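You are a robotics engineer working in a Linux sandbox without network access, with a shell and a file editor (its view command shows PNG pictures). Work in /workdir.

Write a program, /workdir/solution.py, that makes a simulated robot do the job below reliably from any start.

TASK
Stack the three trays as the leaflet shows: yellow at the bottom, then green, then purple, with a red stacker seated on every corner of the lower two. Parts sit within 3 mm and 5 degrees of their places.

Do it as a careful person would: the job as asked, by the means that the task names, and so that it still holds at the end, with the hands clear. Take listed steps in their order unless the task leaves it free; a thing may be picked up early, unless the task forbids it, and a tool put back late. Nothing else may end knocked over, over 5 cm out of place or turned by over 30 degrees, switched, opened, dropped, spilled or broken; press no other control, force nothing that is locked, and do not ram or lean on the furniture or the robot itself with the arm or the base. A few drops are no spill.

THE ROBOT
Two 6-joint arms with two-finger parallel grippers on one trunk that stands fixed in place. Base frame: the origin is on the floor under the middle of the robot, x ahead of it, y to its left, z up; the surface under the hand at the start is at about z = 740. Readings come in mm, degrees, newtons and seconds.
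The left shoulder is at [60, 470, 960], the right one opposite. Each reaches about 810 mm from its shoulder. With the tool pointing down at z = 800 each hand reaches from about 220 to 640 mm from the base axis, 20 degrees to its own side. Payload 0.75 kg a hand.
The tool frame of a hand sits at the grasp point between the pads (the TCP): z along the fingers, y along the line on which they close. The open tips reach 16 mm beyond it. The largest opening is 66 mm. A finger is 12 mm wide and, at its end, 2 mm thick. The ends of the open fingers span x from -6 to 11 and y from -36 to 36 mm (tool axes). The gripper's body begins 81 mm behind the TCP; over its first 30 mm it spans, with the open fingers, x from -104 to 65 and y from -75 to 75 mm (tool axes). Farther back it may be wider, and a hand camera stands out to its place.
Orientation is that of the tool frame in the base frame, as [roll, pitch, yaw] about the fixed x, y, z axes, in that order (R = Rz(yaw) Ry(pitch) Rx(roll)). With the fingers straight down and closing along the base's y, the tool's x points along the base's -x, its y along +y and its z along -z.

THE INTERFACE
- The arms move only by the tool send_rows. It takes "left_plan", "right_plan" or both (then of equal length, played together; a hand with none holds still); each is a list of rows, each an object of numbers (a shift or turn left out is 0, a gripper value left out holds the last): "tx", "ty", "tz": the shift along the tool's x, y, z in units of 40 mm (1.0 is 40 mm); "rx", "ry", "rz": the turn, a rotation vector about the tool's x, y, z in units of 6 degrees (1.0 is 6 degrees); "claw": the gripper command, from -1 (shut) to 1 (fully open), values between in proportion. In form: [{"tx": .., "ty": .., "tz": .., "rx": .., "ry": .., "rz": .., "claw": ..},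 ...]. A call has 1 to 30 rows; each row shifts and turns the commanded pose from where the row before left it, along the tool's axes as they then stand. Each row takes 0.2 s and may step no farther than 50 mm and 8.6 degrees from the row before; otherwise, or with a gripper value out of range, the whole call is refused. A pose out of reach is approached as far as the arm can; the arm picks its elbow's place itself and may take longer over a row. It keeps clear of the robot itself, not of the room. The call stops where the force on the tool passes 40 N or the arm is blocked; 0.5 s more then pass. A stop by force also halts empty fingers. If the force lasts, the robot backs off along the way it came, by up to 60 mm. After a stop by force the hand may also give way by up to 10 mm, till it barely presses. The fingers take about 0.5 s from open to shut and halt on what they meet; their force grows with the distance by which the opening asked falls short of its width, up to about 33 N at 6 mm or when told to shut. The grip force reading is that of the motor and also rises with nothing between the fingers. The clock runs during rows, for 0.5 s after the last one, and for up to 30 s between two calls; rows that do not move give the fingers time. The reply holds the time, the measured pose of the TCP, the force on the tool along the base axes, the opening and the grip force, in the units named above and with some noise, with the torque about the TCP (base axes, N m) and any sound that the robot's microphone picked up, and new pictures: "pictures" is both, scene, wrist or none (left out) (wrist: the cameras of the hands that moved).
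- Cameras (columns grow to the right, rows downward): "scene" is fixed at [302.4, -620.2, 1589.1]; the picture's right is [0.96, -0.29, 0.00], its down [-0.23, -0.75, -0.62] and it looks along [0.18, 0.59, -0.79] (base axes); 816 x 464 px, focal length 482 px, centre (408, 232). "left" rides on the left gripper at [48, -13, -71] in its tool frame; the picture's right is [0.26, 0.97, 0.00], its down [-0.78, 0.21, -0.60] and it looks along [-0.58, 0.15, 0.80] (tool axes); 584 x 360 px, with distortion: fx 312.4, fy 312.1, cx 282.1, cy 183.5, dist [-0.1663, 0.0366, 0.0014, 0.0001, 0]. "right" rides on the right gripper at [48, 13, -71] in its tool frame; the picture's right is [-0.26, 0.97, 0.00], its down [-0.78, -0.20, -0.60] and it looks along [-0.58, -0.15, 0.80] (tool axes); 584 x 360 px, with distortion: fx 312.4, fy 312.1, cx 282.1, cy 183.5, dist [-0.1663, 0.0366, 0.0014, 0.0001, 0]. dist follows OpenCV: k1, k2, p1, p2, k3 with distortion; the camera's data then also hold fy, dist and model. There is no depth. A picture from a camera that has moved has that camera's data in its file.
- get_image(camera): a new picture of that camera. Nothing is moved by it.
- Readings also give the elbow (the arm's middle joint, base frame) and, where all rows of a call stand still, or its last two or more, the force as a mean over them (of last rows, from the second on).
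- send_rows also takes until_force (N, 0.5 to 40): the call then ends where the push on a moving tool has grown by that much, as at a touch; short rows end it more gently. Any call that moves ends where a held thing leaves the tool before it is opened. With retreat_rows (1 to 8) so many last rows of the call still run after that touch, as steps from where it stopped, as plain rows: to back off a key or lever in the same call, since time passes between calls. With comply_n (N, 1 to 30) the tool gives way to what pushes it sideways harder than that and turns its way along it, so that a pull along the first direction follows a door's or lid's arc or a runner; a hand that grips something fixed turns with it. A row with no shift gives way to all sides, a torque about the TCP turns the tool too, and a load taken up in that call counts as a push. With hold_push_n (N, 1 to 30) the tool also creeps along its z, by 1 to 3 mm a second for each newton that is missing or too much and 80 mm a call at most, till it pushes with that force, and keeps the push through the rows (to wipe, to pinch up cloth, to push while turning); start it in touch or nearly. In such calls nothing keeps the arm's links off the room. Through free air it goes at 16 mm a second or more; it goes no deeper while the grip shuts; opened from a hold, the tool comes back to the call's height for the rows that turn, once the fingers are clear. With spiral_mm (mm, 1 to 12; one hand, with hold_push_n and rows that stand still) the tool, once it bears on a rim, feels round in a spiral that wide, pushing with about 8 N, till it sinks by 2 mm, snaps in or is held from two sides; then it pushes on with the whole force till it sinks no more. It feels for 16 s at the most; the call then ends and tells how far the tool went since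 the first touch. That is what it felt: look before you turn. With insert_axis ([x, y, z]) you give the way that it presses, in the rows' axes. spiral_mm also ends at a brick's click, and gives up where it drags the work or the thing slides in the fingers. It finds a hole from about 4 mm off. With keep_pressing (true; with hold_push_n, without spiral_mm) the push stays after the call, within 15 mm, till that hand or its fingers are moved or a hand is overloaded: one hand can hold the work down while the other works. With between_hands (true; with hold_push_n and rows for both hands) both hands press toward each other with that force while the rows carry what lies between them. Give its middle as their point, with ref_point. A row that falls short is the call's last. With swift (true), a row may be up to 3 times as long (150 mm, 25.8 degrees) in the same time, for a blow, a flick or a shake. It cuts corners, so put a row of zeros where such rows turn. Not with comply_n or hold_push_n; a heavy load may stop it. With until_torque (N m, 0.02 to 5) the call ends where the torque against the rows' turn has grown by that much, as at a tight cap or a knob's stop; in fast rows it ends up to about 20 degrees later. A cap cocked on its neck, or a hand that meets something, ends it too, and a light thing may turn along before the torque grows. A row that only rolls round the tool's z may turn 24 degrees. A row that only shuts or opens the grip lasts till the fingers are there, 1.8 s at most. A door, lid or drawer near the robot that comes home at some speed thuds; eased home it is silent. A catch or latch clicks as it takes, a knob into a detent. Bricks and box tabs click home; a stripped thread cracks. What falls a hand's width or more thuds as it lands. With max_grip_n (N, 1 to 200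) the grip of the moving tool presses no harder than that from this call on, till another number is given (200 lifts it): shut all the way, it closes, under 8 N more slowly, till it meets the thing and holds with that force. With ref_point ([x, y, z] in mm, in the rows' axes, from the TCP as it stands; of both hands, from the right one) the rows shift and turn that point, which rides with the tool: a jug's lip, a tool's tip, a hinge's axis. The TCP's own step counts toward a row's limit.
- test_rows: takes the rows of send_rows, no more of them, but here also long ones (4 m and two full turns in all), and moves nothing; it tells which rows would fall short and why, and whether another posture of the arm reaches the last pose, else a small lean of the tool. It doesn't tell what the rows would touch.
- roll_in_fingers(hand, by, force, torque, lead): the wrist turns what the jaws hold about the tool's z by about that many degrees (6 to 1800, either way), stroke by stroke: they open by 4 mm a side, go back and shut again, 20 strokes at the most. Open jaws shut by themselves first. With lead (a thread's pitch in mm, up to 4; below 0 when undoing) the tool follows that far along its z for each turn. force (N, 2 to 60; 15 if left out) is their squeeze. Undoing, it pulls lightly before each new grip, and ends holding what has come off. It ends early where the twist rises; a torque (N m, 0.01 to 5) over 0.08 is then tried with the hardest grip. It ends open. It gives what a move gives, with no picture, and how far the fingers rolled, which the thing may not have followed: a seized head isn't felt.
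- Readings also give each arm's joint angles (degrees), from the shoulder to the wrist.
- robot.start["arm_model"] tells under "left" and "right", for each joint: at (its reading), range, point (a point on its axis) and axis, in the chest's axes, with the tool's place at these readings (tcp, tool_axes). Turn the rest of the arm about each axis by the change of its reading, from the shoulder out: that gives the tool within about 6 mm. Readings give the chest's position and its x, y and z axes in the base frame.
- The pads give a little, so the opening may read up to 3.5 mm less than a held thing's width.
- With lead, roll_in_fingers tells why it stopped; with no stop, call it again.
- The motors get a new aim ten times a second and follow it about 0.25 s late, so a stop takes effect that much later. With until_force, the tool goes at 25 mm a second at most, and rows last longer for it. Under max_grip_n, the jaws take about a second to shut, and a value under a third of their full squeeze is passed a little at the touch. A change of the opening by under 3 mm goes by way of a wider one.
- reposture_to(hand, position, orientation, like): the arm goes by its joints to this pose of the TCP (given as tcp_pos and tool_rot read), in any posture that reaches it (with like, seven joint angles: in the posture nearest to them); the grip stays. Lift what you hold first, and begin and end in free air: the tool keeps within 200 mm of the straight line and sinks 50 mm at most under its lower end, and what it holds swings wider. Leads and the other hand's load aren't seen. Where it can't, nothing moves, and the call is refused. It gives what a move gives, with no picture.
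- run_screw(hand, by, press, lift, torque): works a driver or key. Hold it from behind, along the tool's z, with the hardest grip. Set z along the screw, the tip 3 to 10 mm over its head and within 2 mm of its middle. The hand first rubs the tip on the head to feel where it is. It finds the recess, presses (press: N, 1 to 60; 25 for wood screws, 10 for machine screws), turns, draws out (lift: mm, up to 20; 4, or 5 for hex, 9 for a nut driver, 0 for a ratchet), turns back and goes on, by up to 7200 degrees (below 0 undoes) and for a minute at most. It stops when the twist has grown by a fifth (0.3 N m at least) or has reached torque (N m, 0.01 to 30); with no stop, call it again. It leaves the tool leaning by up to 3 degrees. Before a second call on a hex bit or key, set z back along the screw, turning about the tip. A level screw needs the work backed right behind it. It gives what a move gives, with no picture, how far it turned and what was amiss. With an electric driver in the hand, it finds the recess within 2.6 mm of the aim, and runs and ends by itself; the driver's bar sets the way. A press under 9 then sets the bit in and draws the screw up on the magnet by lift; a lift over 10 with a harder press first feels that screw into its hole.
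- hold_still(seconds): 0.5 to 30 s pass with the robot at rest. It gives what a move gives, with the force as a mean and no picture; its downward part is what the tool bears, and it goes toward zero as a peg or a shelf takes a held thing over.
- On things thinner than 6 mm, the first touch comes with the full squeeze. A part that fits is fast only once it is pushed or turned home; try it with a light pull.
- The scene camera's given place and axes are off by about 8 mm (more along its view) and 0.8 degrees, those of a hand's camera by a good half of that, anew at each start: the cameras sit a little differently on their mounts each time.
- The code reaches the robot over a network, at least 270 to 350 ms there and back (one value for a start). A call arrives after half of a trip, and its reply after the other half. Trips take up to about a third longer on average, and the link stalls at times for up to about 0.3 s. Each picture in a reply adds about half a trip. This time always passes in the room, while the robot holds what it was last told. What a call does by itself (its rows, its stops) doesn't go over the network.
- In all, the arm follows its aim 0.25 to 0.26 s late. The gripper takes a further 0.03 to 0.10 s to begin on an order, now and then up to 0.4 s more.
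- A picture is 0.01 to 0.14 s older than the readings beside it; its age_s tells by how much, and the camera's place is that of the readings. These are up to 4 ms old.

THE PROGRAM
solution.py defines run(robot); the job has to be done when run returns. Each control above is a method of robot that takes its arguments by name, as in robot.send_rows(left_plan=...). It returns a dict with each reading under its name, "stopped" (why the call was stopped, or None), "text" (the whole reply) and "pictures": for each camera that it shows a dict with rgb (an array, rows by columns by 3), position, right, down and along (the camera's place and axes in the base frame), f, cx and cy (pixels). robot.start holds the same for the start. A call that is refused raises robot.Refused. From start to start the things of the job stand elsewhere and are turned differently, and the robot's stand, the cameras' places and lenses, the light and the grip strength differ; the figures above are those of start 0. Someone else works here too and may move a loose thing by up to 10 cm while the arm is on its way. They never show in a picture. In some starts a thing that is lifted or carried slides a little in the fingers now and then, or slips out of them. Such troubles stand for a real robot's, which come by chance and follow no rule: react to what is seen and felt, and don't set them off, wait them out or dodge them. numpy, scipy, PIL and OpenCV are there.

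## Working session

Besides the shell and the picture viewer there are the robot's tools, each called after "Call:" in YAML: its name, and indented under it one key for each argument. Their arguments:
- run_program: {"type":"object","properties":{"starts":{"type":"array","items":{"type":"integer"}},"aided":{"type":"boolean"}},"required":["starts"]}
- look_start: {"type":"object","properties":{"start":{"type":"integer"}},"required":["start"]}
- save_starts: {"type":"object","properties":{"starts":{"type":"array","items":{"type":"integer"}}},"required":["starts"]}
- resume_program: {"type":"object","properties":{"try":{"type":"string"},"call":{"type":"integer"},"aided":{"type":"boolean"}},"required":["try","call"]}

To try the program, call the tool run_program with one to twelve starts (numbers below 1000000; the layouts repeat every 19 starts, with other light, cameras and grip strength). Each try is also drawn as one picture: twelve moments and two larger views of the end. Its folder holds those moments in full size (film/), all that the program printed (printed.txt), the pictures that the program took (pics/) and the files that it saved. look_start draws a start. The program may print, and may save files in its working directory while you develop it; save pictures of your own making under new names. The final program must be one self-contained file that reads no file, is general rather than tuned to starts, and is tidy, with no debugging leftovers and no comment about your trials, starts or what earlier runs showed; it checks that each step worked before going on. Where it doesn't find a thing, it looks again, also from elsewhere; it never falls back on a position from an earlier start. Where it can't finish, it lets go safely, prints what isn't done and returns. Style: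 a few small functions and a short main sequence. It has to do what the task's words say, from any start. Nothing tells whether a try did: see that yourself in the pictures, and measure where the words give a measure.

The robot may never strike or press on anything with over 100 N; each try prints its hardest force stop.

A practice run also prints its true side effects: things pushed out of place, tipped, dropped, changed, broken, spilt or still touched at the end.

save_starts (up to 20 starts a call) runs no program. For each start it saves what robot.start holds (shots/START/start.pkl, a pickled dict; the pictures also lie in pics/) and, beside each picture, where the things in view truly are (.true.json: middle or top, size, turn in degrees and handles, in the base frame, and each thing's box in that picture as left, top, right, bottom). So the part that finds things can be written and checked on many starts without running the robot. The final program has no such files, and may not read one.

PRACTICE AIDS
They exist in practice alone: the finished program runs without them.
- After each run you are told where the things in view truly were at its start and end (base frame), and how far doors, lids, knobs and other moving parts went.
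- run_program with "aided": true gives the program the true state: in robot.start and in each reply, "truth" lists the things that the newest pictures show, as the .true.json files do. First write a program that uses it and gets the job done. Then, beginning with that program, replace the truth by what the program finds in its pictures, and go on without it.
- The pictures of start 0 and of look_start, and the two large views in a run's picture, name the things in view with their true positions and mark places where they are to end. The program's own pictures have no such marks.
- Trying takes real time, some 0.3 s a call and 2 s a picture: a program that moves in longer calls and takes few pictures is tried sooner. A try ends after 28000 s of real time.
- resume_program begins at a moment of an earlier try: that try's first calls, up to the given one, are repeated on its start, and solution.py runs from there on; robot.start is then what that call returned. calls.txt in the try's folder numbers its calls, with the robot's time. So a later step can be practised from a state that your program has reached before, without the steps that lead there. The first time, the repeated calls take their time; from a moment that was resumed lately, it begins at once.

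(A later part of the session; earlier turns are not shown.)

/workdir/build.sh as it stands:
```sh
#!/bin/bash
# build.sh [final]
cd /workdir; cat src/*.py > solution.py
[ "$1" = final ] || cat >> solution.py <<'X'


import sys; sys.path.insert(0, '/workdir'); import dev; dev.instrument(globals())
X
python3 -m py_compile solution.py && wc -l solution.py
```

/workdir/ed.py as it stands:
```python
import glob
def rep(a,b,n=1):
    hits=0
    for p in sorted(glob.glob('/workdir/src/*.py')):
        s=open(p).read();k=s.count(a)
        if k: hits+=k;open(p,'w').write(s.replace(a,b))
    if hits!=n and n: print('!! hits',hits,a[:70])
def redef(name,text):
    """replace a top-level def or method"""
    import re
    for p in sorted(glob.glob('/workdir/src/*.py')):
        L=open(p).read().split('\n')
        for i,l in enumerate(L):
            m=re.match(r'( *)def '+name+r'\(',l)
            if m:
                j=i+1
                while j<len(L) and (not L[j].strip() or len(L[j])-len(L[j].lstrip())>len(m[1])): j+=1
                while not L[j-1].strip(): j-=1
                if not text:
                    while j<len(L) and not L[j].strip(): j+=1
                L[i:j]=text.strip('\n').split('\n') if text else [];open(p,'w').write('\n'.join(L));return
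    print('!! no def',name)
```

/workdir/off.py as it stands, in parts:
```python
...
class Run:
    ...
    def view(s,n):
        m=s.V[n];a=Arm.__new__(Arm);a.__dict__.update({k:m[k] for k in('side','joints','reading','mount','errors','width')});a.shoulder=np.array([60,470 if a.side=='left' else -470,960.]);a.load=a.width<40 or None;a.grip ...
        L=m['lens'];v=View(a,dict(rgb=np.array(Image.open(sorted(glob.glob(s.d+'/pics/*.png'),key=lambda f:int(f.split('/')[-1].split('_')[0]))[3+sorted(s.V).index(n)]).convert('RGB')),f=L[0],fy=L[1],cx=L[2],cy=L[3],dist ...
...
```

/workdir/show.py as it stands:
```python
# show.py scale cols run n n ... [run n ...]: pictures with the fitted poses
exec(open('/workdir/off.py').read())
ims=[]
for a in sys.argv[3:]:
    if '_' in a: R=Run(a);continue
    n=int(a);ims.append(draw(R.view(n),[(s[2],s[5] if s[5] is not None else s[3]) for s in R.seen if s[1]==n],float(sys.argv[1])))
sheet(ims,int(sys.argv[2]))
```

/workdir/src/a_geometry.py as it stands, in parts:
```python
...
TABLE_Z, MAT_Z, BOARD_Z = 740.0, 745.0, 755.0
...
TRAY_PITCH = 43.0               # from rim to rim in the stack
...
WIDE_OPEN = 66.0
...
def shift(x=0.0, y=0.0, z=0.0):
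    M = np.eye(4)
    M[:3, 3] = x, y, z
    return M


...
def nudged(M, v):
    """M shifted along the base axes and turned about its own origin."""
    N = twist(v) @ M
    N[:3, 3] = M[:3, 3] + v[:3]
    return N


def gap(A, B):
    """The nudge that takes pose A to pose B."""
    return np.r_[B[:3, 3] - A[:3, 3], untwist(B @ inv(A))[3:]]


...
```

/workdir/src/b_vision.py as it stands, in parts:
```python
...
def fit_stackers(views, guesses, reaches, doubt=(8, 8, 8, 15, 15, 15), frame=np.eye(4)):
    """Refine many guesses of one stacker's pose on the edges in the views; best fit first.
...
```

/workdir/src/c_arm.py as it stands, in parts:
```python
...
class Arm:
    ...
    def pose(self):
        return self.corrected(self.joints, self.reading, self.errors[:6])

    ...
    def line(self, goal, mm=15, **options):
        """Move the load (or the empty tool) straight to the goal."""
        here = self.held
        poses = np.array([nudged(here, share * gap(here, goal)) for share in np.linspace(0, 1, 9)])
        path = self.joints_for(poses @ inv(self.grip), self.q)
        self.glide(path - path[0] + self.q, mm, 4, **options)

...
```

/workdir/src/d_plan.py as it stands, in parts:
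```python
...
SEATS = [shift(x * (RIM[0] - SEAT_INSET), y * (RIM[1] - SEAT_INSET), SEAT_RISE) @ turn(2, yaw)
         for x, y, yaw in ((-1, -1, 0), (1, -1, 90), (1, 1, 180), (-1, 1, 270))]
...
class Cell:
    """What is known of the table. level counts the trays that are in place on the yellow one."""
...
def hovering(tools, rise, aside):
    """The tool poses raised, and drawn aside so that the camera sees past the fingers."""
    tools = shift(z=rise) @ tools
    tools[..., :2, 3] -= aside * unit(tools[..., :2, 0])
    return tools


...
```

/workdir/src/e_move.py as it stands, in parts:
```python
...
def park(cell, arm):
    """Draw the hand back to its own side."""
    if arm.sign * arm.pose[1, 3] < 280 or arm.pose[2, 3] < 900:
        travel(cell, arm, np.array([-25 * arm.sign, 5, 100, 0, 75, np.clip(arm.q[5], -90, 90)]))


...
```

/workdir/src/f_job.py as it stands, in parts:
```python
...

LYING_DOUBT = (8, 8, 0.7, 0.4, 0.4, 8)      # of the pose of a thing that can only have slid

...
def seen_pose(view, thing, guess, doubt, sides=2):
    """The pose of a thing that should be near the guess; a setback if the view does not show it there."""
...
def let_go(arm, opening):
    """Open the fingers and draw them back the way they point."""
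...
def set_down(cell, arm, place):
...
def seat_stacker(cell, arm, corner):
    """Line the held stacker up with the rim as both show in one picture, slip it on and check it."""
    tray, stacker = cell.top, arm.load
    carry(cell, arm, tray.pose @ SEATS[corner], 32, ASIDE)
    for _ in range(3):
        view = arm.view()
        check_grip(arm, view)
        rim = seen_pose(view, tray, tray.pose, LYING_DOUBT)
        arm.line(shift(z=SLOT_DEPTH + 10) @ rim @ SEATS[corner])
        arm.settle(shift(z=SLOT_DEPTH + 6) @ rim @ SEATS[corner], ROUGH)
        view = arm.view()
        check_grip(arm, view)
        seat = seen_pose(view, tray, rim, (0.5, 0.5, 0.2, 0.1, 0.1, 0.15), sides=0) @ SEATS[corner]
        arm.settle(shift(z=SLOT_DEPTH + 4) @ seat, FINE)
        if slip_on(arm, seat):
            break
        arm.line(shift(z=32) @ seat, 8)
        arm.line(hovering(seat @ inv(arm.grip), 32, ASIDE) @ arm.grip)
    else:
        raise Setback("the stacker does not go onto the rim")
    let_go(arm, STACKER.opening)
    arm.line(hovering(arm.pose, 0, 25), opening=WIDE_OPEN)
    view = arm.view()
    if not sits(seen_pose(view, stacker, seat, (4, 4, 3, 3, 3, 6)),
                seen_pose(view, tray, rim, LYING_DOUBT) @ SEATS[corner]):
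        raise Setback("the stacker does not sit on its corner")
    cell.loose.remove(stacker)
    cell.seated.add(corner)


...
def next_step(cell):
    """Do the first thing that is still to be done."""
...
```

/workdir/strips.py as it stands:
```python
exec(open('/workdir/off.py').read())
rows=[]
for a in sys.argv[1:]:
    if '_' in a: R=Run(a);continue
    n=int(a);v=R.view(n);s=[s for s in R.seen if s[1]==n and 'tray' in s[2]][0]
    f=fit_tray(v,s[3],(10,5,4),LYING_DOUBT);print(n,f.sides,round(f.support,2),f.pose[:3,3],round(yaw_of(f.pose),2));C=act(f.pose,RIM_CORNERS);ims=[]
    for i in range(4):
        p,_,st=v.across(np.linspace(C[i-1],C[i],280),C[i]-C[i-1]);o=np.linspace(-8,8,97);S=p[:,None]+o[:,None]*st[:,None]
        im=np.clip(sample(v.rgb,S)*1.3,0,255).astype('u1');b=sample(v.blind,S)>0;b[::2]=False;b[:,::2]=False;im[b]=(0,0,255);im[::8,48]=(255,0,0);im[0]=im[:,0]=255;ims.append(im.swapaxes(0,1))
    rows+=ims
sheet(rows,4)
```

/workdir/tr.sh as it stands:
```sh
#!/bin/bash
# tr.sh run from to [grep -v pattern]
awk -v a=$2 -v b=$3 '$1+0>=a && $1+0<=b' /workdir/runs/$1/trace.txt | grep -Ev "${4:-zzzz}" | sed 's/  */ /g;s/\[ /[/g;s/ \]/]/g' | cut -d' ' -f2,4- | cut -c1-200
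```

View /workdir/v/a.png

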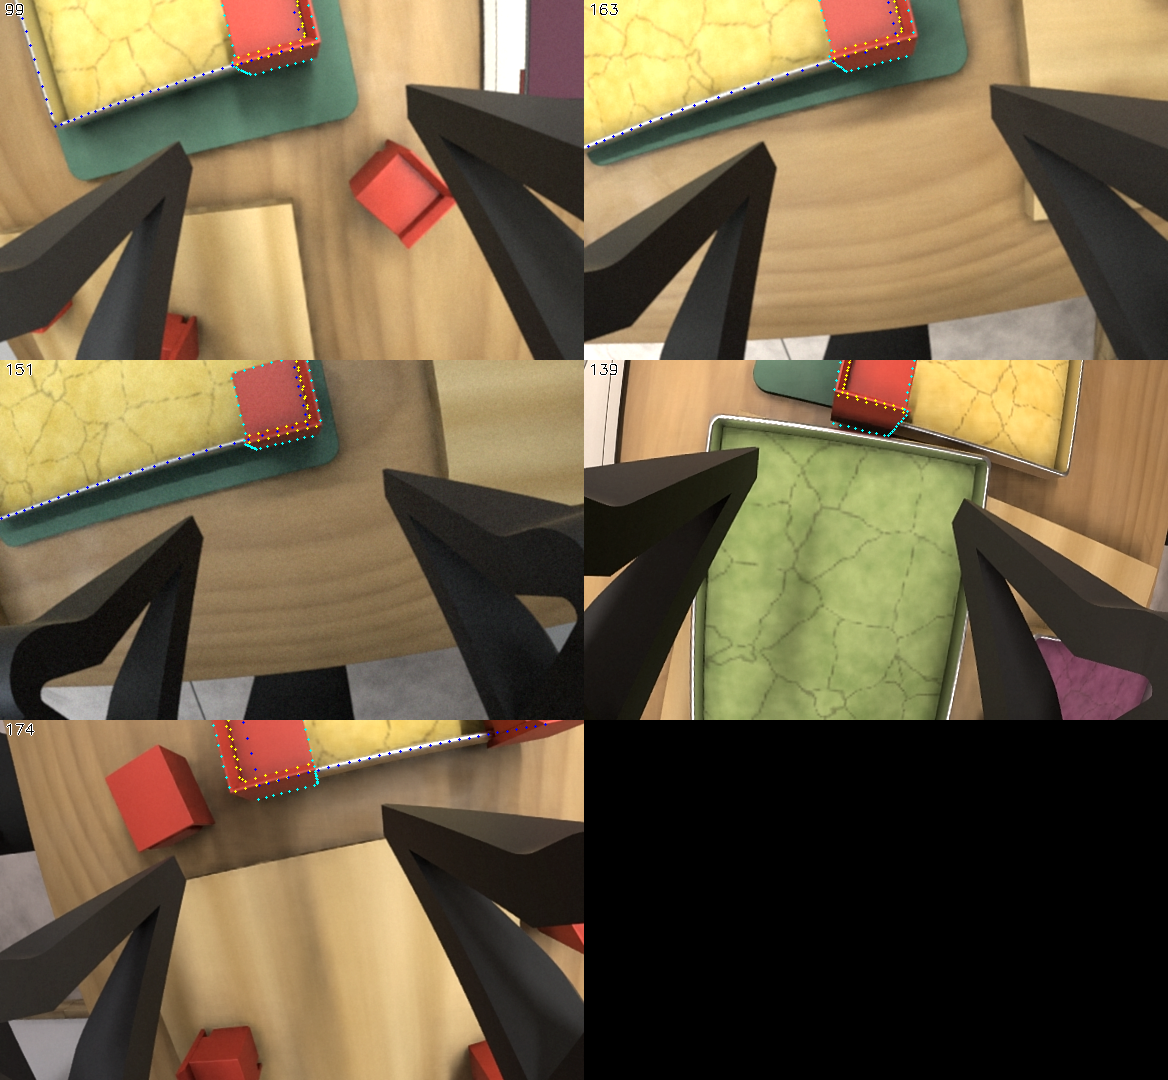

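```bash
cd /workdir && python3 - <<'E'
from ed import *
rep("""    arm.line(hovering(arm.pose, 0, 25), opening=WIDE_OPEN)
""","")
rep("seen_pose(view, tray, rim, LYING_DOUBT) @ SEATS[corner]):","seen_pose(view, tray, rim, (3, 3, 0.7, 0.4, 0.4, 2), sides=1) @ SEATS[corner]):")
redef("run",'''
def recover(cell):
    """Put back whatever is still held and draw the hands up, ready to look round again."""
    cell.known = False
    for arm in cell.arms:
        with suppress(Setback):
            if arm.load and arm.load.shape.widths[0] < arm.width:
                arm.line(shift(z=25) @ arm.held)
                set_down(cell, arm, arm.load.pose)
        with suppress(Setback):
            if arm.load or arm.pose[2, 3] < BOARD_Z + 3 * TRAY_PITCH:
                let_go(arm, max(arm.width, arm.load.shape.opening if arm.load else 0))


def run(robot):
    cv2.setNumThreads(1)
    cell, setbacks = Cell(robot), 0
    while cell.level < 2 and setbacks < MOST_SETBACKS:
        try:
            next_step(cell)
        except Setback as setback:
            print(setback)
            setbacks += 1
            if not isinstance(setback, Moved):
                recover(cell)
    for arm in cell.arms:
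        park(cell, arm)
''')
rep('''LYING_DOUBT = (8, 8''','''MOST_SETBACKS = 3
LYING_DOUBT = (8, 8''')
E
./build.sh
```

```text
1255 solution.py
```

Call:
run_program:
  starts: [1,8,2,5]
  aided: true

```text
start 1: the program ran to its end; ended at 609 s after 353 calls; force stops 0; side effects: none; picture: runs/018_start1/film.png
truly, at the start (base frame, mm): egg tray middle [481.0, -74.0, 755.0], turned -180.0 degrees; pea soup tray middle [523.0, 316.0, 765.0], turned -93.0 degrees; berry puree tray middle [347.0, 325.0, 765.0], turned -93.0 degrees; corner stacker middle [336.0, -215.0, 776.0], turned -95.0 degrees; corner stacker middle [347.0, -310.0, 776.0], turned -169.0 degrees; corner stacker middle [281.0, -375.0, 776.0], turned -152.0 degrees; corner stacker middle [425.0, -264.0, 776.0], turned 73.0 degrees; corner stacker middle [432.0, -362.0, 776.0], turned 62.0 degrees; corner stacker middle [583.0, -190.0, 761.0], turned 127.0 degrees; corner stacker middle [499.0, -344.0, 776.0], turned 52.0 degrees; corner stacker middle [498.0, -443.0, 761.0], turned -45.0 degrees; green mat middle [479.0, -15.0, 742.0], turned -90.0 degrees; stacker board middle [402.0, -294.0, 747.0], turned -95.0 degrees; tray board middle [435.0, 321.0, 747.0], turned -93.0 degrees; stacking leaflet middle [769.0, 19.0, 873.0], turned -99.0 degrees
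truly, at the end (base frame, mm): egg tray middle [476.0, 11.0, 755.0], turned 92.0 degrees; pea soup tray middle [475.0, 11.0, 799.0], turned -89.0 degrees; berry puree tray middle [347.0, 325.0, 765.0], turned -93.0 degrees; corner stacker middle [334.0, -215.0, 776.0], turned -95.0 degrees; corner stacker middle [416.0, -98.0, 777.0], turned 1.0 degrees; corner stacker middle [541.0, -95.0, 777.0], turned 91.0 degrees; corner stacker middle [425.0, -264.0, 776.0], turned 73.0 degrees; corner stacker middle [535.0, 120.0, 777.0], turned -178.0 degrees; corner stacker middle [583.0, -190.0, 761.0], turned 127.0 degrees; corner stacker middle [499.0, -344.0, 776.0], turned 52.0 degrees; corner stacker middle [410.0, 117.0, 777.0], turned -89.0 degrees; stacker board middle [402.0, -294.0, 747.0], turned -95.0 degrees; tray board middle [435.0, 320.0, 747.0], turned -93.0 degrees; green mat middle [480.0, -14.0, 742.0], turned -90.0 degrees
the right arm stopped: stopped in row 1 (left hand): the held thing left the tool; the commanded pose is now the measured one
the green tray is not where it should be
the green tray is not where it should be
t 608.5 calls 353

start 8: the program ran to its end; ended at 574 s after 314 calls; force stops 0; side effects: none; picture: runs/018_start8/film.png
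truly, at the start (base frame, mm): egg tray middle [461.0, 36.0, 755.0], turned -88.0 degrees; pea soup tray middle [566.0, 397.0, 765.0], turned 150.0 degrees; berry puree tray middle [338.0, 334.0, 765.0], turned -90.0 degrees; corner stacker middle [383.0, -207.0, 776.0], turned -159.0 degrees; corner stacker middle [408.0, -290.0, 776.0], turned 125.0 degrees; corner stacker middle [386.0, -436.0, 761.0], turned 78.0 degrees; corner stacker middle [455.0, -188.0, 776.0], turned -3.0 degrees; corner stacker middle [436.0, -347.0, 776.0], turned 90.0 degrees; corner stacker middle [539.0, -122.0, 760.0], turned -26.0 degrees; corner stacker middle [583.0, -237.0, 761.0], turned 166.0 degrees; corner stacker middle [536.0, -305.0, 776.0], turned 117.0 degrees; stacker board middle [436.0, -275.0, 747.0], turned -90.0 degrees; green mat middle [461.0, 36.0, 742.0], turned -88.0 degrees; tray board middle [426.0, 334.0, 747.0], turned -90.0 degrees
truly, at the end (base frame, mm): egg tray middle [463.0, 35.0, 755.0], turned -89.0 degrees; pea soup tray middle [504.0, 295.0, 775.0], turned 138.0 degrees; berry puree tray middle [338.0, 334.0, 765.0], turned -90.0 degrees; corner stacker middle [404.0, -74.0, 777.0], turned 2.0 degrees; corner stacker middle [398.0, 140.0, 777.0], turned -88.0 degrees; corner stacker middle [386.0, -436.0, 761.0], turned 78.0 degrees; corner stacker middle [528.0, -70.0, 777.0], turned 91.0 degrees; corner stacker middle [436.0, -347.0, 776.0], turned 90.0 degrees; corner stacker middle [538.0, -131.0, 757.0], turned -27.0 degrees; corner stacker middle [583.0, -237.0, 761.0], turned 166.0 degrees; corner stacker middle [522.0, 143.0, 777.0], turned -179.0 degrees; tray board middle [426.0, 334.0, 747.0], turned -90.0 degrees; stacker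 board middle [436.0, -275.0, 747.0], turned -90.0 degrees; green mat middle [461.0, 36.0, 742.0], turned -88.0 degrees
the stacker is not where it should be
the stacker does not sit on its corner
the left arm stopped: stopped in row 8 (left hand): the held thing left the tool; the commanded pose is now the measured one
t 573.9 calls 314

start 2: the program ran to its end; ended at 695 s after 372 calls; force stops 0; side effects: none; picture: runs/018_start2/film.png
truly, at the start (base frame, mm): egg tray middle [497.0, -47.0, 755.0], turned 106.0 degrees; pea soup tray middle [553.0, 239.0, 765.0], turned -85.0 degrees; berry puree tray middle [364.0, 331.0, 765.0], turned -93.0 degrees; corner stacker middle [424.0, -220.0, 776.0], turned -143.0 degrees; corner stacker middle [414.0, -325.0, 776.0], turned 0.0 degrees; corner stacker middle [312.0, -361.0, 761.0], turned -106.0 degrees; corner stacker middle [478.0, -292.0, 776.0], turned -47.0 degrees; corner stacker middle [449.0, -480.0, 761.0], turned 126.0 degrees; corner stacker middle [645.0, -250.0, 757.0], turned 106.0 degrees; corner stacker middle [585.0, -320.0, 776.0], turned 160.0 degrees; corner stacker middle [515.0, -366.0, 776.0], turned -141.0 degrees; green mat middle [536.0, -35.0, 742.0], turned -90.0 degrees; stacker board middle [486.0, -325.0, 747.0], turned -90.0 degrees; tray board middle [478.0, 261.0, 747.0], turned -95.0 degrees
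truly, at the end (base frame, mm): egg tray middle [504.0, -10.0, 755.0], turned 88.0 degrees; pea soup tray middle [503.0, -9.0, 799.0], turned -92.0 degrees; berry puree tray middle [364.0, 331.0, 765.0], turned -93.0 degrees; corner stacker middle [562.0, -118.0, 777.0], turned 88.0 degrees; corner stacker middle [414.0, -325.0, 776.0], turned 0.0 degrees; corner stacker middle [306.0, -360.0, 761.0], turned -106.0 degrees; corner stacker middle [445.0, 100.0, 777.0], turned -92.0 degrees; corner stacker middle [570.0, 96.0, 777.0], turned 178.0 degrees; corner stacker middle [645.0, -250.0, 757.0], turned 106.0 degrees; corner stacker middle [585.0, -320.0, 776.0], turned 160.0 degrees; corner stacker middle [438.0, -115.0, 777.0], turned -2.0 degrees; stacker board middle [486.0, -325.0, 747.0], turned -90.0 degrees; tray board middle [478.0, 261.0, 747.0], turned -95.0 degrees; green mat middle [537.0, -35.0, 742.0], turned -90.0 degrees
the green tray is not where it should be
the green tray is not where it should be
the green tray is not where it should be
t 694.8 calls 372

start 5: the program ran to its end; ended at 497 s after 277 calls; force stops 0; side effects: none; picture: runs/018_start5/film.png
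truly, at the start (base frame, mm): egg tray middle [470.0, 39.0, 755.0], turned -85.0 degrees; pea soup tray middle [518.0, 387.0, 765.0], turned -83.0 degrees; berry puree tray middle [343.0, 367.0, 765.0], turned -83.0 degrees; corner stacker middle [345.0, -107.0, 757.0], turned -10.0 degrees; corner stacker middle [348.0, -267.0, 776.0], turned 2.0 degrees; corner stacker middle [325.0, -354.0, 776.0], turned 77.0 degrees; corner stacker middle [417.0, -248.0, 776.0], turned -79.0 degrees; corner stacker middle [423.0, -337.0, 776.0], turned 92.0 degrees; corner stacker middle [562.0, -197.0, 761.0], turned -58.0 degrees; corner stacker middle [522.0, -300.0, 776.0], turned -80.0 degrees; corner stacker middle [525.0, -364.0, 776.0], turned -144.0 degrees; stacker board middle [420.0, -265.0, 747.0], turned -88.0 degrees; green mat middle [470.0, 39.0, 742.0], turned -85.0 degrees
truly, at the end (base frame, mm): egg tray middle [468.0, 16.0, 755.0], turned -85.0 degrees; pea soup tray middle [518.0, 387.0, 765.0], turned -83.0 degrees; berry puree tray middle [343.0, 367.0, 765.0], turned -83.0 degrees; corner stacker middle [345.0, -107.0, 757.0], turned -10.0 degrees; corner stacker middle [348.0, -267.0, 776.0], turned 2.0 degrees; corner stacker middle [325.0, -354.0, 776.0], turned 77.0 degrees; corner stacker middle [540.0, -85.0, 777.0], turned 95.0 degrees; corner stacker middle [521.0, 129.0, 777.0], turned -175.0 degrees; corner stacker middle [562.0, -197.0, 761.0], turned -58.0 degrees; corner stacker middle [522.0, -300.0, 776.0], turned -80.0 degrees; corner stacker middle [525.0, -364.0, 776.0], turned -144.0 degrees; stacker board middle [420.0, -265.0, 747.0], turned -88.0 degrees; tray board middle [430.0, 377.0, 747.0], turned -83.0 degrees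; green mat middle [471.0, 39.0, 742.0], turned -85.0 degrees; stacking leaflet middle [754.0, 103.0, 873.0], turned -82.0 degrees
the stacker does not show in the fingers
the stacker does not show in the fingers
the stacker does not sit on its corner
t 496.6 calls 277
```

```bash
cd /workdir; cat > sb.sh <<'E'
#!/bin/bash
# sb.sh run [before] [after]: context of each setback
grep -B${2:-5} -A${3:-1} "SETBACK" /workdir/runs/$1/trace.txt | sed 's/  */ /g;s/\[ /[/g;s/ \]/]/g;s/ lead \[.*//' | cut -c1-190
E
chmod +x sb.sh; for r in 1 8 5; do echo == $r; ./sb.sh 018_start$r 5 1; done
```

```text
== 1
 64 114.7 found [332.6 -221.1 778.1] y-95.3 t1.0 sup 0.66 lead 42
 64 114.7 found [343.8 -314.7 778.6] y-169.4 t1.2 sup 0.74 lead 17
 64 114.7 found [493.9 -448.7 761.8] y-45.4 t1.3 sup 0.68 lead 33
 64 114.7 found [276.9 -380.7 778.3] y-153.4 t1.0 sup 0.73 lead 37
 64 114.7 found [828.8 89. 851.9] y-145.4 t103.3 sup 0.61 lead 0
 64 114.7 SETBACK found no place to look from
 64 114.7 SETBACK found no place to look from
 64 114.7 SETBACK found no place to look from
 64 114.7 mat [476. -20. 745.] y90.0 t0.0 set()
--
 203 350.0 line [-0.6 1.7 -1.5 0.2 -0.1 -0.1]
 204 351.2 fingers 0 2.8
 205 353.0 line [1.9 -1.3 3.3 -0.2 -0.3 0.1]
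 205 353.0 SEAT_TRAY
 206 354.0 STOPPED stopped in row 1 (left hand): the held thing left the tool; the commanded pose is now the measured one
 207 355.0 SETBACK the right arm stopped: stopped in row 1 (left hand): the held thing left the tool; the commanded pose is now the measured one
 207 355.0 RECOVER
--
 286 484.1 line [0.1 0.1 -1.1 -0.4 0.4 -0.3]
 287 485.1 grip [334.3 -219.9 822.5] y-95.5 t0.4 [-0.3 -0.3 -1.8 -0.1 -0. -0.1] ['0.92/65', '0.92/65', '0.91/66'] | err [-2.7 -4.9 1.5] y-95.0 t0
 287 485.1 SEAT_STACKER
 288 491.1 travel right [28 46 60 22 65 109] [0.5 0.3 -1.8 -0.1 0.2 -0.3]
 289 492.1 grip [540. -130.7 851.6] y90.7 t0.4 [0.1 0.1 -0.2 0. 0.1 -0.1] ['0.89/70', '0.87/72', '0.88/74'] | err [-2. -6.7 1.6] y91.0 t0
 289 492.1 SETBACK the green tray is not where it should be
 289 492.1 seen green tray None sides 2 sup 0.50 
--
 332 563.0 found [580.2 -196.2 761.4] y126.2 t2.4 sup 0.59 lead 35
 332 563.0 found [331.9 -220.6 777.4] y-95.2 t1.2 sup 0.66 lead 44
 332 563.0 found [495.3 -350.5 774.9] y52.3 t1.1 sup 0.54 lead 43
 332 563.0 found [856.6 -35.3 775.2] y-16.3 t43.7 sup 0.69 lead 0
 333 569.0 travel right [7 18 98 6 66 -62] [-1.2 -0.8 -2. 0.1 0.3 -0.1]
 334 570.1 SETBACK found no place to look from
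 334 570.1 SETBACK found no place to look from
 334 570.1 SETBACK found no place to look from
 334 570.1 mat [476. -20. 745.] y90.0 t0.0 set()
--
 340 581.3 line [-0.4 0.2 -1.5 0. 0.1 -0.3]
 341 582.3 grip [331.8 -219.5 821.6] y-95.6 t1.2 [0.1 -0.1 -1.6 0.2 -0.1 -0.2] ['0.91/62', '0.92/63', '0.91/61'] | err [-3.2 -4.5 1.6] y-95.0 t0
 341 582.3 SEAT_STACKER
 342 588.2 travel right [28 46 59 22 65 110] [-1.1 -0.1 -2.4 0.1 0.2 -0.2]
 343 589.2 grip [539.3 -128.8 853.] y90.9 t0.2 [0.1 0. -0.1 0.1 0.1 -0.1] ['0.84/66', '0.83/69', '0.85/70'] | err [-2.7 -6.8 2.] y91.0 t1
 343 589.2 SETBACK the green tray is not where it should be
 343 589.2 seen green tray None sides 2 sup 0.49 
== 8
 142 263.5 seen stacker [408.2 -68.6 779.9] y2.5 t1.0 [0.5 0.3 2.6 0.9 0.4 0.1] sup 0.88 sc 39 | err [4.2 4.4 2.9] y1.0 t0
 142 263.5 seen yellow tray [465.8 41.5 765.] y92.4 t0.1 [0.1 -0.2 -0. 0. -0. -0.] sides 2 sup 1.00 | err [2.8 5.5 -0.] y-89.0 t0
 142 263.5 seat_stacker ok
 142 263.5 PICK right stacker [414.6 -285.9 776.3] y126.5 t0.9 tool [416.2 -288.1 784.2] y126.5 t179.1 to [324. 15. 761.5] y-80.0 t0.0 False
 144 272.3 travel right [26 19 106 1 55 79] [-0.7 -0.7 2.5 0.2 -0.2 0.]
 145 273.4 SETBACK the stacker is not where it should be
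 145 273.4 seen stacker None sup 0.02 sc -83 
--
 232 424.7 step [0.2 0.1 3.4 0. -0. 0.]
 233 426.0 fingers 50 50.2
 234 428.1 line [-0.5 -0.5 -1.6 -0. 0.4 -0.3]
 235 429.1 seen stacker [406.6 143.6 785.4] y-89.2 t8.3 [8. -1.5 7.5 1.8 8.3 -1.2] sup 0.71 sc 31 | err [1.6 3.6 3.4] y-89.0 t16
 235 429.1 seen yellow tray [465.7 39. 765.3] y92.4 t0.3 [0.3 -1.1 -0.1 -0. 0. 0.3] sides 3 sup 0.96 | err [2.7 4. 0.3] y-88.0 t0
 235 429.1 SETBACK the stacker does not sit on its corner
 235 429.1 RECOVER
--
 306 559.2 line [-0.8 -0.3 -2.5 -0. 0.3 -0.2]
 306 559.2 SEAT_TRAY
 307 561.5 travel right [34 33 58 16 84 -63] [-2.1 -1.6 -2.4 -0.3 0.3 -0.1]
 308 562.6 seen yellow tray [466.1 39.8 764.7] y92.5 t0.5 [0. -0.1 -0.1 0.1 0.4 -0.1] sides 4 sup 0.95 | err [3. 4.8 -0.3] y-89.0 t0
 309 565.2 STOPPED stopped in row 8 (left hand): the held thing left the tool; the commanded pose is now the measured one
 310 566.3 SETBACK the left arm stopped: stopped in row 8 (left hand): the held thing left the tool; the commanded pose is now the measured one
 310 566.3 RECOVER
== 5
 89 170.4 seen stacker [424.8 -250.1 779.9] y-79.8 t1.2 [0.2 0.1 1. -0.3 0. -1.1] sup 0.93 sc 59 | err [7.8 -2.1 3.9] y-79.0 t0
 90 172.1 line [-1.2 0.9 0.2 -0.2 0.4 0.3]
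 91 173.8 line [-1.7 0.1 -0.8 -0. 0.3 0.3]
 92 175.5 fingers 0 33.1
 93 177.3 line [-0.1 -0.5 -1. -0.4 0.1 0.]
 94 178.3 SETBACK the stacker does not show in the fingers
 94 178.3 grip None [0. 0. 0. 0. 0. 0.] ['0.45/24', '0.45/30', '0.42/29'] 
 94 178.3 RECOVER
 95 180.0 line [-0. 0.7 0.1 -0.1 0. -0.]
 95 180.0 SET_DOWN
 96 181.2 travel right [28 40 79 7 81 15] [-0.6 -0.5 0.4 -0.1 0.1 -0.3]
 97 182.3 SETBACK the stacker does not show in the fingers
 97 182.3 grip None [0. 0. 0. 0. 0. 0.] ['0.45/21', '0.45/25', '0.43/24'] 
--
 136 251.7 travel right [33 39 64 -1 71 58] [-0.1 0.6 -0.8 0.1 0. 0.3]
 138 256.0 travel right [18 46 54 26 79 68] [-0.6 0.4 1. 0.1 0.3 -0.]
 140 259.9 travel right [-13 33 86 43 82 1] [1.1 -0.1 0.6 -0.2 -0.1 0.1]
 142 263.6 travel right [5 16 111 42 68 -10] [0.2 -3.7 0.2 0.1 -0.4 0.3]
 144 266.8 travel right [3 5 128 43 64 -15] [2. -1.2 0.4 -0. -0.5 -0.1]
 145 267.8 SETBACK found no place to look from
 145 267.8 SETBACK found no place to look from
 145 267.8 SETBACK found no place to look from
 145 267.8 mat [480. 36. 745.] y94.0 t0.0 set()
--
 151 278.8 line [-3.1 -0.3 -0.3 0. 0.3 0.3]
 152 279.8 step [-3.9 0.1 -2.3 0.2 0.6 0.3]
 153 280.9 step [-1.2 -0.9 -2.4 0.3 0. -0.2]
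 154 282.7 fingers 0 33.1
 155 284.5 line [-1. -1.4 -1.4 -0.2 0.2 0.3]
 156 285.5 SETBACK the stacker does not show in the fingers
 156 285.5 grip None [0. 0. 0. -0. 0. 0.] ['0.47/10', '0.41/22', '0.93/24'] 
--
 200 353.8 found [355.1 -268.6 778.3] y-1.8 t1.5 sup 0.47 lead 19
 200 353.8 found [862.1 197.4 859.8] y113.8 t66.7 sup 0.96 lead 0
 201 361.1 travel right [-6 20 101 36 64 -5] [-0.6 -0.6 -0.4 -0. 0.3 0.2]
 203 364.7 travel right [8 5 124 34 65 -22] [-1.3 -1.5 1.6 -0.1 -0.2 -0.]
 205 369.0 travel right [52 17 103 -14 79 27] [-0.7 -1.2 -0.8 0.3 0.1 0.1]
 206 370.1 SETBACK found no place to look from
 206 370.1 SETBACK found no place to look from
 206 370.1 SETBACK found no place to look from
 206 370.1 mat [480. 36. 745.] y94.0 t0.0 set()
--
 271 486.9 step [0.2 -0.4 0.8 0.2 -0.3 0.]
 272 488.2 fingers 50 50.1
 273 490.2 line [0.4 0.5 -2.5 -0. 0.2 0.2]
 274 491.2 seen stacker [533. 126.2 784.3] y-175.3 t7.1 [0.6 0.5 4.6 6.7 -1.8 -0.] sup 0.76 sc 42 | err [12. -2.8 7.3] y-175.0 t0
 274 491.2 seen yellow tray [479.2 12.8 766.6] y95.0 t0.5 [0.1 -0.1 -0.1 0. -0. 0.] sides 3 sup 1.00 | err [11.3 -3.2 1.6] y-85.0 t0
 274 491.2 SETBACK the stacker does not sit on its corner
 274 491.2 RECOVER
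```

```bash
cd /workdir && python3 show.py 1.3 2 018_start1 289 018_start5 94 156 274 018_start8 235 308; ./tr.sh 018_start8 218 234; ./tr.sh 018_start1 207 212; ./tr.sh 018_start1 255 280 found
```

```text
218 travel left [-35 52 59 -13 88 -35] [1.1 0.1 -2. 0.2 0.1 -0.1]
219 grip [430.5 147.8 807.8] y-88.0 t0.5 [-0.1 -0. 0.1 -0. -0.2 -0.1] ['0.90/65', '0.87/59', '0.88/46'] | err [0.5 3.8 1.8] y-89.0 t0
219 seen yellow tray [465.4 40.1 765.4] y92.1 t0.3 [-0.8 -1.4 0. 0. 0. -0.2] sides 2 sup 0.93 | err [2.5 4.1 0.4] y-89.0 t0
220 line [1.4 0.1 -2.1 0.1 0.4 0.2] lead [-0.3 -3.4 0.9 -0.2 -0.6 -0.2]
221 grip [399.9 145.5 794.7] y-87.8 t0.5 [-0.1 0. 0.1 -0.1 -0.2 -0.] ['0.88/60', '0.89/61', '0.90/63'] | err [0.9 3.5 1.7] y-89.0 t0
221 seen yellow tray [465.4 39.9 765.4] y92.1 t0.3 [-0. -0.2 -0. -0. -0. 0.] sides 2 sup 0.99 | err [2.4 3.9 0.4] y-89.0 t0
222 step [-1.1 0.8 -1.4 0.5 0.3 0.1] lead [-0.2 -0.3 0.1 -0.2 -0. -0.]
223 step [-1.6 0.2 -2.8 -0. 0.5 -0.] lead [0. -0.4 -0.1 -0.4 0.1 0.1]
224 step [-1.7 0.3 -2.7 -0. 0.5 0.1] lead [0. -2.6 -0.1 -0.1 0.1 -0.]
225 step [-2.2 0.7 -1.5 0.1 0.6 0.] lead [-0. -2.9 -0.2 0. -0.1 -0.1]
226 step [-1.1 0.7 -1.5 0.1 0.3 -0.1] lead [-0.1 -3. -0.1 0. -0.2 -0.2]
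227 step [-0.3 0.6 1.4 -0. 0. -0.] lead [-0.2 -3. -0.1 0.4 -0.3 -0.4]
228 step [2. -0.3 2.9 -0.1 -0.7 0.1] lead [-0.3 -0.1 -0.1 0.1 -0.2 -0.2]
229 step [2. -0.5 6.2 -0.1 -0.7 0.2] lead [-0.2 0.7 -0.1 -0.1 -0.4 0.1]
230 STIR (1.5, 7) [402.6 143.9 785.4] y-87.6 t1.0
231 STIR (2.5, 3) [403.8 143.3 782.8] y-87.5 t1.2
232 step [0.2 0.1 3.4 0. -0. 0.] lead [-0.5 1.3 0.4 0.2 -1. 0.1]
233 fingers 50 50.2
234 line [-0.5 -0.5 -1.6 -0. 0.4 -0.3] lead [0.2 -3.1 -0.4 0.3 0.1 -0.4]
207 SETBACK the right arm stopped: stopped in row 1 (left hand): the held thing left the tool; the commanded pose is now the measured one
207 RECOVER
208 fingers 12 12.0
209 line [-3. 1.5 -12.1 0.7 1.5 -0.1] lead [-0.2 -3.9 -1. 0.2 0.2 -0.2]
209 recover ok
209 SURVEY
210 travel left [-25 5 100 0 75 71] [-0.1 0.2 -8.4 0.8 1.3 0.1]
211 travel right [48 28 66 21 66 107] [1.1 -1. -0.8 -0.3 0.1 -0.2]
255 line [-2. 2. -0.6 0.2 0.7 0.4] lead [-0.3 0. -0.8 -0.5 -0.8 0.6]
256 step [-0.7 0.8 -0.6 -0.1 0.3 0.4] lead [-0.4 -0.1 -0.8 -0.3 -0.9 0.6]
257 fingers 0 2.8
258 line [-6.3 2.1 -15.1 0.8 1.8 0.] lead [-0.2 -4.2 -1.1 -0.2 0.1 0.1]
258 SEAT_TRAY
259 travel right [14 32 84 69 80 29] [0.1 -1.6 -1.3 0.1 0.1 0.]
260 seen yellow tray [474.2 4.9 765.8] y-88.7 t0.8 [-0.1 -0.8 0.3 -0.2 0.5 -0.2] sides 4 sup 0.99 | err [-0.9 -6.1 0.8] y92.0 t0
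261 travel left [-52 49 53 -5 73 38] [-3.4 2.1 -16.5 0.8 2. 0.4]
262 seen green tray [471.5 3. 828.4] y91.8 t4.5 [0.4 -4.4 -1.3 0.7 1.5 0.2] sides 4 sup 0.83 | err [-1.3 -6.7 0.5] y-88.0 t4
263 step [-3.2 2.5 -17.3 1.9 2.1 0.4] lead [-0.4 -5.1 0.2 1.2 -0.6 0.]
264 step [-2.1 1.7 -4.6 0.8 0.9 0.2] lead [-0.4 -5.4 0.2 1.3 -0.6 0.1]
265 step [-1.1 1.7 -1.5 0.7 0.5 0.1] lead [-0.3 -5.5 0.1 1. -0.7 0.2]
266 step [-0.2 -0.1 0.7 0.2 0.1 -0.3] lead [-0.4 -5.2 -0.1 1.1 -0.7 -0.2]
267 seen green tray [474.1 4.6 833.1] y90.9 t0.9 [-0.5 0.1 0.6 -0.3 0.1 -0.] sides 4 sup 0.82 | err [-1. -6.3 1.1] y-89.0 t1
268 step [-2.2 2.2 -13. 1. 0.9 -0.3] lead [-0.4 -2.1 -0.3 1.1 -0.5 -0.4]
269 step [-2.1 2.3 -13.1 1.1 0.7 -0.2] lead [-0.3 -4.3 -0.3 1. -0.2 -0.5]
270 step [-3.5 2.7 -10.5 1.1 1. -0.1] lead [-0.3 -5.2 -0.4 1.1 -0.4 -0.6]
271 step [-0.9 1. 3.6 -0. -0. 0.3] lead [-0.2 -4.7 -0.7 1. -0.1 -0.3]
272 step [-2.5 2. -8.8 0.7 0.6 -0.2] lead [-0.2 -1.7 -0.7 1.2 -0.5 -0.5]
273 step [-1.3 1.6 -4.3 0.7 0.4 -0.2] lead [-0.2 -3.5 -0.5 1. -0.7 -0.6]
274 step [-1.1 1.1 0.2 0.4 0.5 0.1] lead [-0.1 -3.5 -0.5 1.1 -1. -0.3]
275 step [0.1 -0.4 -3.1 0.2 0.1 0.2] lead [-0.1 -1.3 -0.4 0.9 -0.6 -0.1]
276 step [0.2 -0.8 -0.1 0.2 0.1 0.1] lead [-0.1 -1.3 -0.4 0.8 -0.4 0.1]
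277 fingers 12 11.6
278 line [1.8 3.7 -16.2 1. 0.9 0.1] lead [-0.2 -4.4 -0.9 1. 0.4 -0.7]
279 seen green tray [473.5 5.1 809.5] y91.0 t0.4 [-1.2 0.4 0.7 0.1 -0.7 -0.3] sides 4 sup 0.99 | err [-1.5 -5.9 0.5] y-89.0 t0
279 seat_tray ok
279 PICK right stacker [332.5 -220.9 777.5] y-95.0 t0.7 tool [332.9 -215.7 784.] y-95.0 t158.2 to [538.1 -101.5 821.] y91.0 t0.0 True
280 travel left [-25 5 100 0 75 39] [1.9 4. -9.1 1. 1.2 0.4]
```

View /workdir/v/a.png

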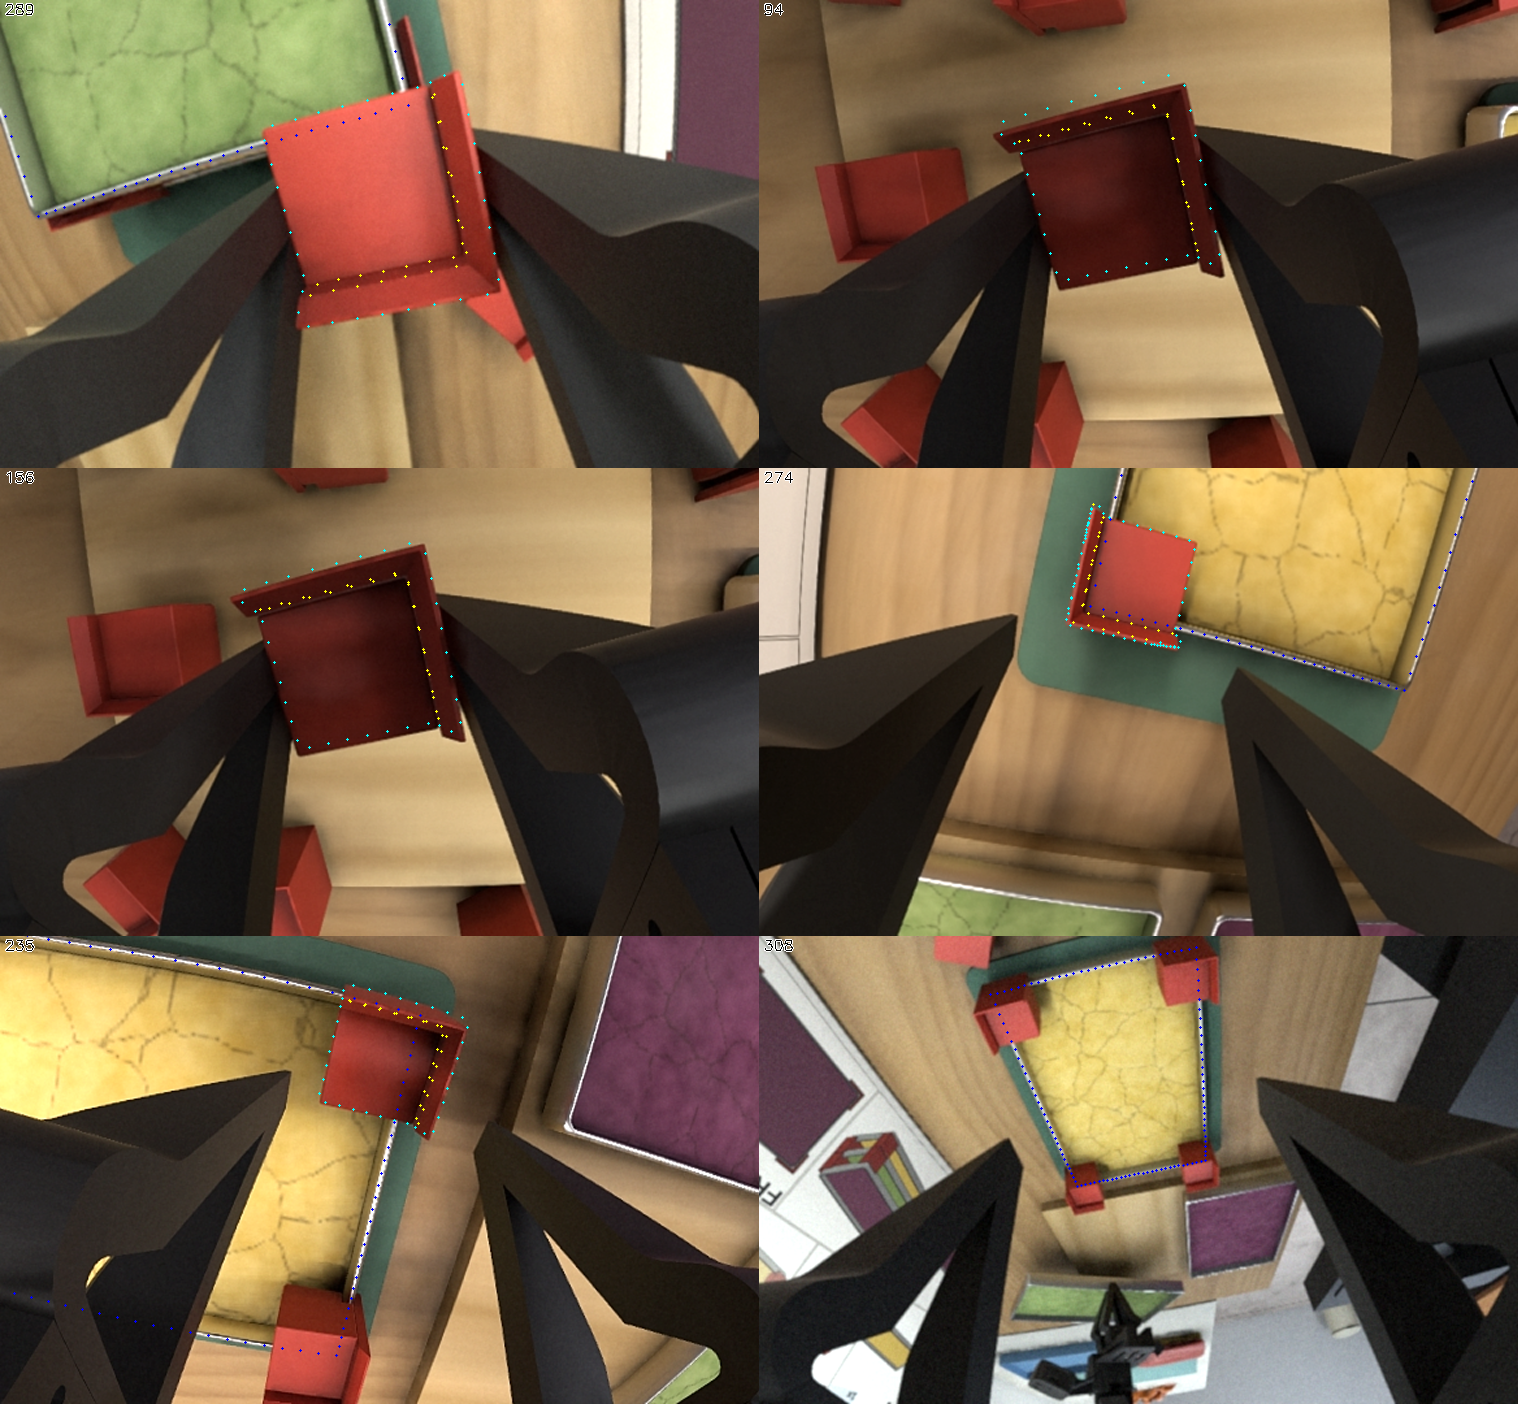

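```bash
cd /workdir && cat > t7.py <<'E'
exec(open('/workdir/off.py').read())
for d,a,b in(('018_start1',202,208),('018_start1',256,263),('018_start8',303,311)):
    R=Run(d)
    for n in range(a,b):
        r=R.reply[n];print(n,round(r['clock'],1),np.array(r['left_tcp_pos']),np.array(r['left_tool_rot']),r['left_gripper_width'],r['left_grip_force'],r['left_contact_force'],r['left_ft_torque'],[ (t['centre'],t['tilt']) for t in r.get('truth',[]) if 'pea' in t['name']] if n in R.V else '')
R=Run('018_start5')
for n in (94,97,156):
    v=R.view(n);s=[s for s in R.seen if s[1]==n][0]
    f=fit_stackers([v],[nudged(s[3],[0,0,0,0,0,a]) for a in(-3,0,3)],(7,5,3,2,1.5,1.2,1.2),(8,8,8,10,10,10))[0]
    print(n,f.support,f.score,gap(s[4],inv(v.arm.pose)@f.pose),v.arm.errors)
E
python3 t7.py; grep -h "PICK.*tray" runs/018*/trace.txt | sed 's/  */ /g'; python3 strips.py 018_start1 289 343 018_start2 $(grep "seen green tray None" runs/018_start2/trace.txt | awk '{print $1}')
```

```text
202 348.4 [449.6 319.3 805.8] [-178.3   -0.4   84.1] 12.0 0.0 [1.4, 0.1, 4.7] [0.14, 0.27, -0.02] 
203 350.0 [449.  320.1 780. ] [-178.8   -0.6   84.2] 11.2 0.1 [5.5, -3.0, 12.6] [0.12, 0.17, -0.04] 
204 351.2 [448.7 319.9 780.1] [-178.7   -0.6   84.2] 2.8 24.0 [-1.9, 0.3, 11.2] [-0.12, -0.22, 0.0] 
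205 353.0 [450.6 318.5 828.1] [-179.    -0.4   84.3] 0.0 16.5 [0.0, -0.3, -6.9] [-0.11, -0.28, 0.04] 
206 354.0 [451.1 318.3 829.3] [-179.2   -0.4   84.3] 0.0 16.3 [3.7, -1.2, 1.1] [0.03, 0.29, 0.02] 
207 355.0 [451.  318.3 829.2] [-179.2   -0.4   84.3] 0.0 16.8 [3.7, -1.0, 0.8] [0.08, 0.27, 0.03] 
256 437.6 [444.2 321.3 781. ] [-179.1    8.5   85. ] 10.4 0.0 [-13.2, 6.3, 21.6] [0.29, 0.29, 0.03] 
257 438.8 [446.  320.2 781.2] [-179.5    8.6   84.8] 2.8 24.1 [-7.9, 4.7, 19.9] [0.18, 0.29, -0.03] 
258 440.6 [440.  322.2 813.6] [-177.6    7.9   85.1] 2.8 24.2 [-0.2, 1.7, -11.1] [-0.08, -0.02, 0.03] 
259 443.3 [440.9 321.8 814.8] [-177.7    7.9   85. ] 2.8 23.8 [1.1, -0.1, -10.2] [-0.03, -0.06, 0.04] 
260 444.3 [441.2 321.6 815.2] [-177.8    7.9   85. ] 2.8 23.6 [1.8, -0.3, -10.1] [-0.08, 0.06, 0.06] [([514.0, 316.0, 795.0], 3)]
261 448.1 [400.8  11.9 839.8] [-176.9    6.1   89.5] 2.8 24.0 [-13.0, 17.0, -2.8] [-0.23, 0.11, 0.03] 
262 449.1 [401.2  11.7 839.9] [-176.9    6.1   89.5] 2.8 24.3 [-12.4, 15.5, -3.0] [-0.25, 0.11, 0.04] [([472.0, 10.0, 818.0], 4)]
303 554.6 [533.4 328.5 805. ] [176.8   0.3 145.1] 12.4 0.0 [3.7, -2.1, 4.1] [0.02, 0.23, 0.0] 
304 556.3 [532.1 329.4 779.5] [176.9   0.2 144.3] 12.4 0.0 [1.5, -1.4, 7.9] [0.08, 0.24, 0.07] 
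305 557.5 [532.5 329.9 779.6] [176.6   0.2 144.4] 2.7 31.1 [-0.6, -0.3, 8.2] [-0.22, 0.0, 0.07] 
306 559.2 [531.8 330.3 822.3] [176.6  -0.1 144.5] 2.7 30.9 [-2.0, 0.8, -10.0] [-0.3, -0.08, 0.05] 
307 561.5 [532.7 330.1 823.7] [176.5   0.  144.5] 2.7 31.2 [1.1, 0.2, -10.1] [-0.28, -0.06, 0.03] 
308 562.6 [532.8 330.2 824.5] [176.5   0.1 144.5] 2.7 30.4 [1.0, -0.9, -9.4] [-0.26, 0.0, 0.04] [([568.0, 397.0, 808.0], 1)]
309 565.2 [482.9 260.6 921.9] [176.3   0.4 129.3] 0.0 20.9 [6.3, -3.4, 3.8] [0.04, 0.23, 0.02] 
310 566.3 [482.8 261.1 919.6] [176.4   0.2 129.4] 0.0 22.0 [-0.5, 0.7, 2.2] [-0.03, -0.01, -0.04] 
94 0.7763713559580991 13.844999046720915 [ 1.88  1.22 -4.49 -3.67  6.63 -0.89] [-1.76 -0.26 -0.23  3.44 -0.76  0.04  1.24  4.79  1.06  0.43  0.04  0.03]
97 0.7528704809762015 12.314070181680338 [ 2.23  1.14 -5.51  6.25  6.6   2.63] [-1.76 -0.26 -0.23  3.44 -0.76  0.04  1.24  4.79  1.06  0.43  0.04  0.03]
156 0.7142067367098192 17.450366774801594 [ 3.9   2.42 -6.58  1.99  7.61  0.58] [-1.76 -0.26 -0.23  3.44 -0.76  0.04  1.24  4.79  1.06  0.43  0.04  0.03]
 64 114.7 PICK right yellow tray [478.4 -80.4 764.6] y0.4 t0.7 tool [ 483.6 -154.1 770. ] y-179.5 t171.7 to [473. 0. 765.] y-90.0 t0.0 True
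 198 337.3 PICK left green tray [524.5 309.6 775.3] y86.7 t0.3 tool [450.9 311.3 781.7] y86.7 t179.7 to [472.4 3.6 808.7] y90.6 t0.3 True
 248 426.4 PICK left green tray [519.7 310. 774.7] y87.3 t0.4 tool [446.1 313.3 781.5] y87.3 t171.6 to [474.4 5.3 808.5] y91.5 t0.5 True
 70 138.7 PICK right yellow tray [492.4 -49.9 764.7] y106.1 t0.8 tool [421.6 -70. 771.8] y-73.9 t172.7 to [499. -15. 765.] y90.0 t0.0 True
 224 409.6 PICK left green tray [550.3 235.6 774. ] y94.9 t0.8 tool [476.8 231.4 782.4] y95.1 t164.2 to [498.9 -14.7 807.8] y89.5 t0.4 True
 72 137.8 PICK left yellow tray [481.4 37.2 765.6] y94.6 t0.6 tool [407.9 31. 771.8] y94.6 t171.6 to [475. 11. 765.] y94.0 t0.0 True
 300 545.9 PICK left green tray [563.7 404.1 776.3] y150.8 t0.4 tool [529.9 338.6 781.8] y150.8 t179.6 to [466.1 40. 807.8] y92.5 t0.1 True
289 2 0.5 [472.22   5.45 808.5 ] 91.07
343 2 0.49 [473.99   5.16 809.73] 90.96
259 2 0.57 [498.56 -11.16 807.85] 87.99
311 2 0.53 [500.69 -11.54 808.03] 88.21
363 2 0.52 [499.88 -11.4  808.07] 88.27
```

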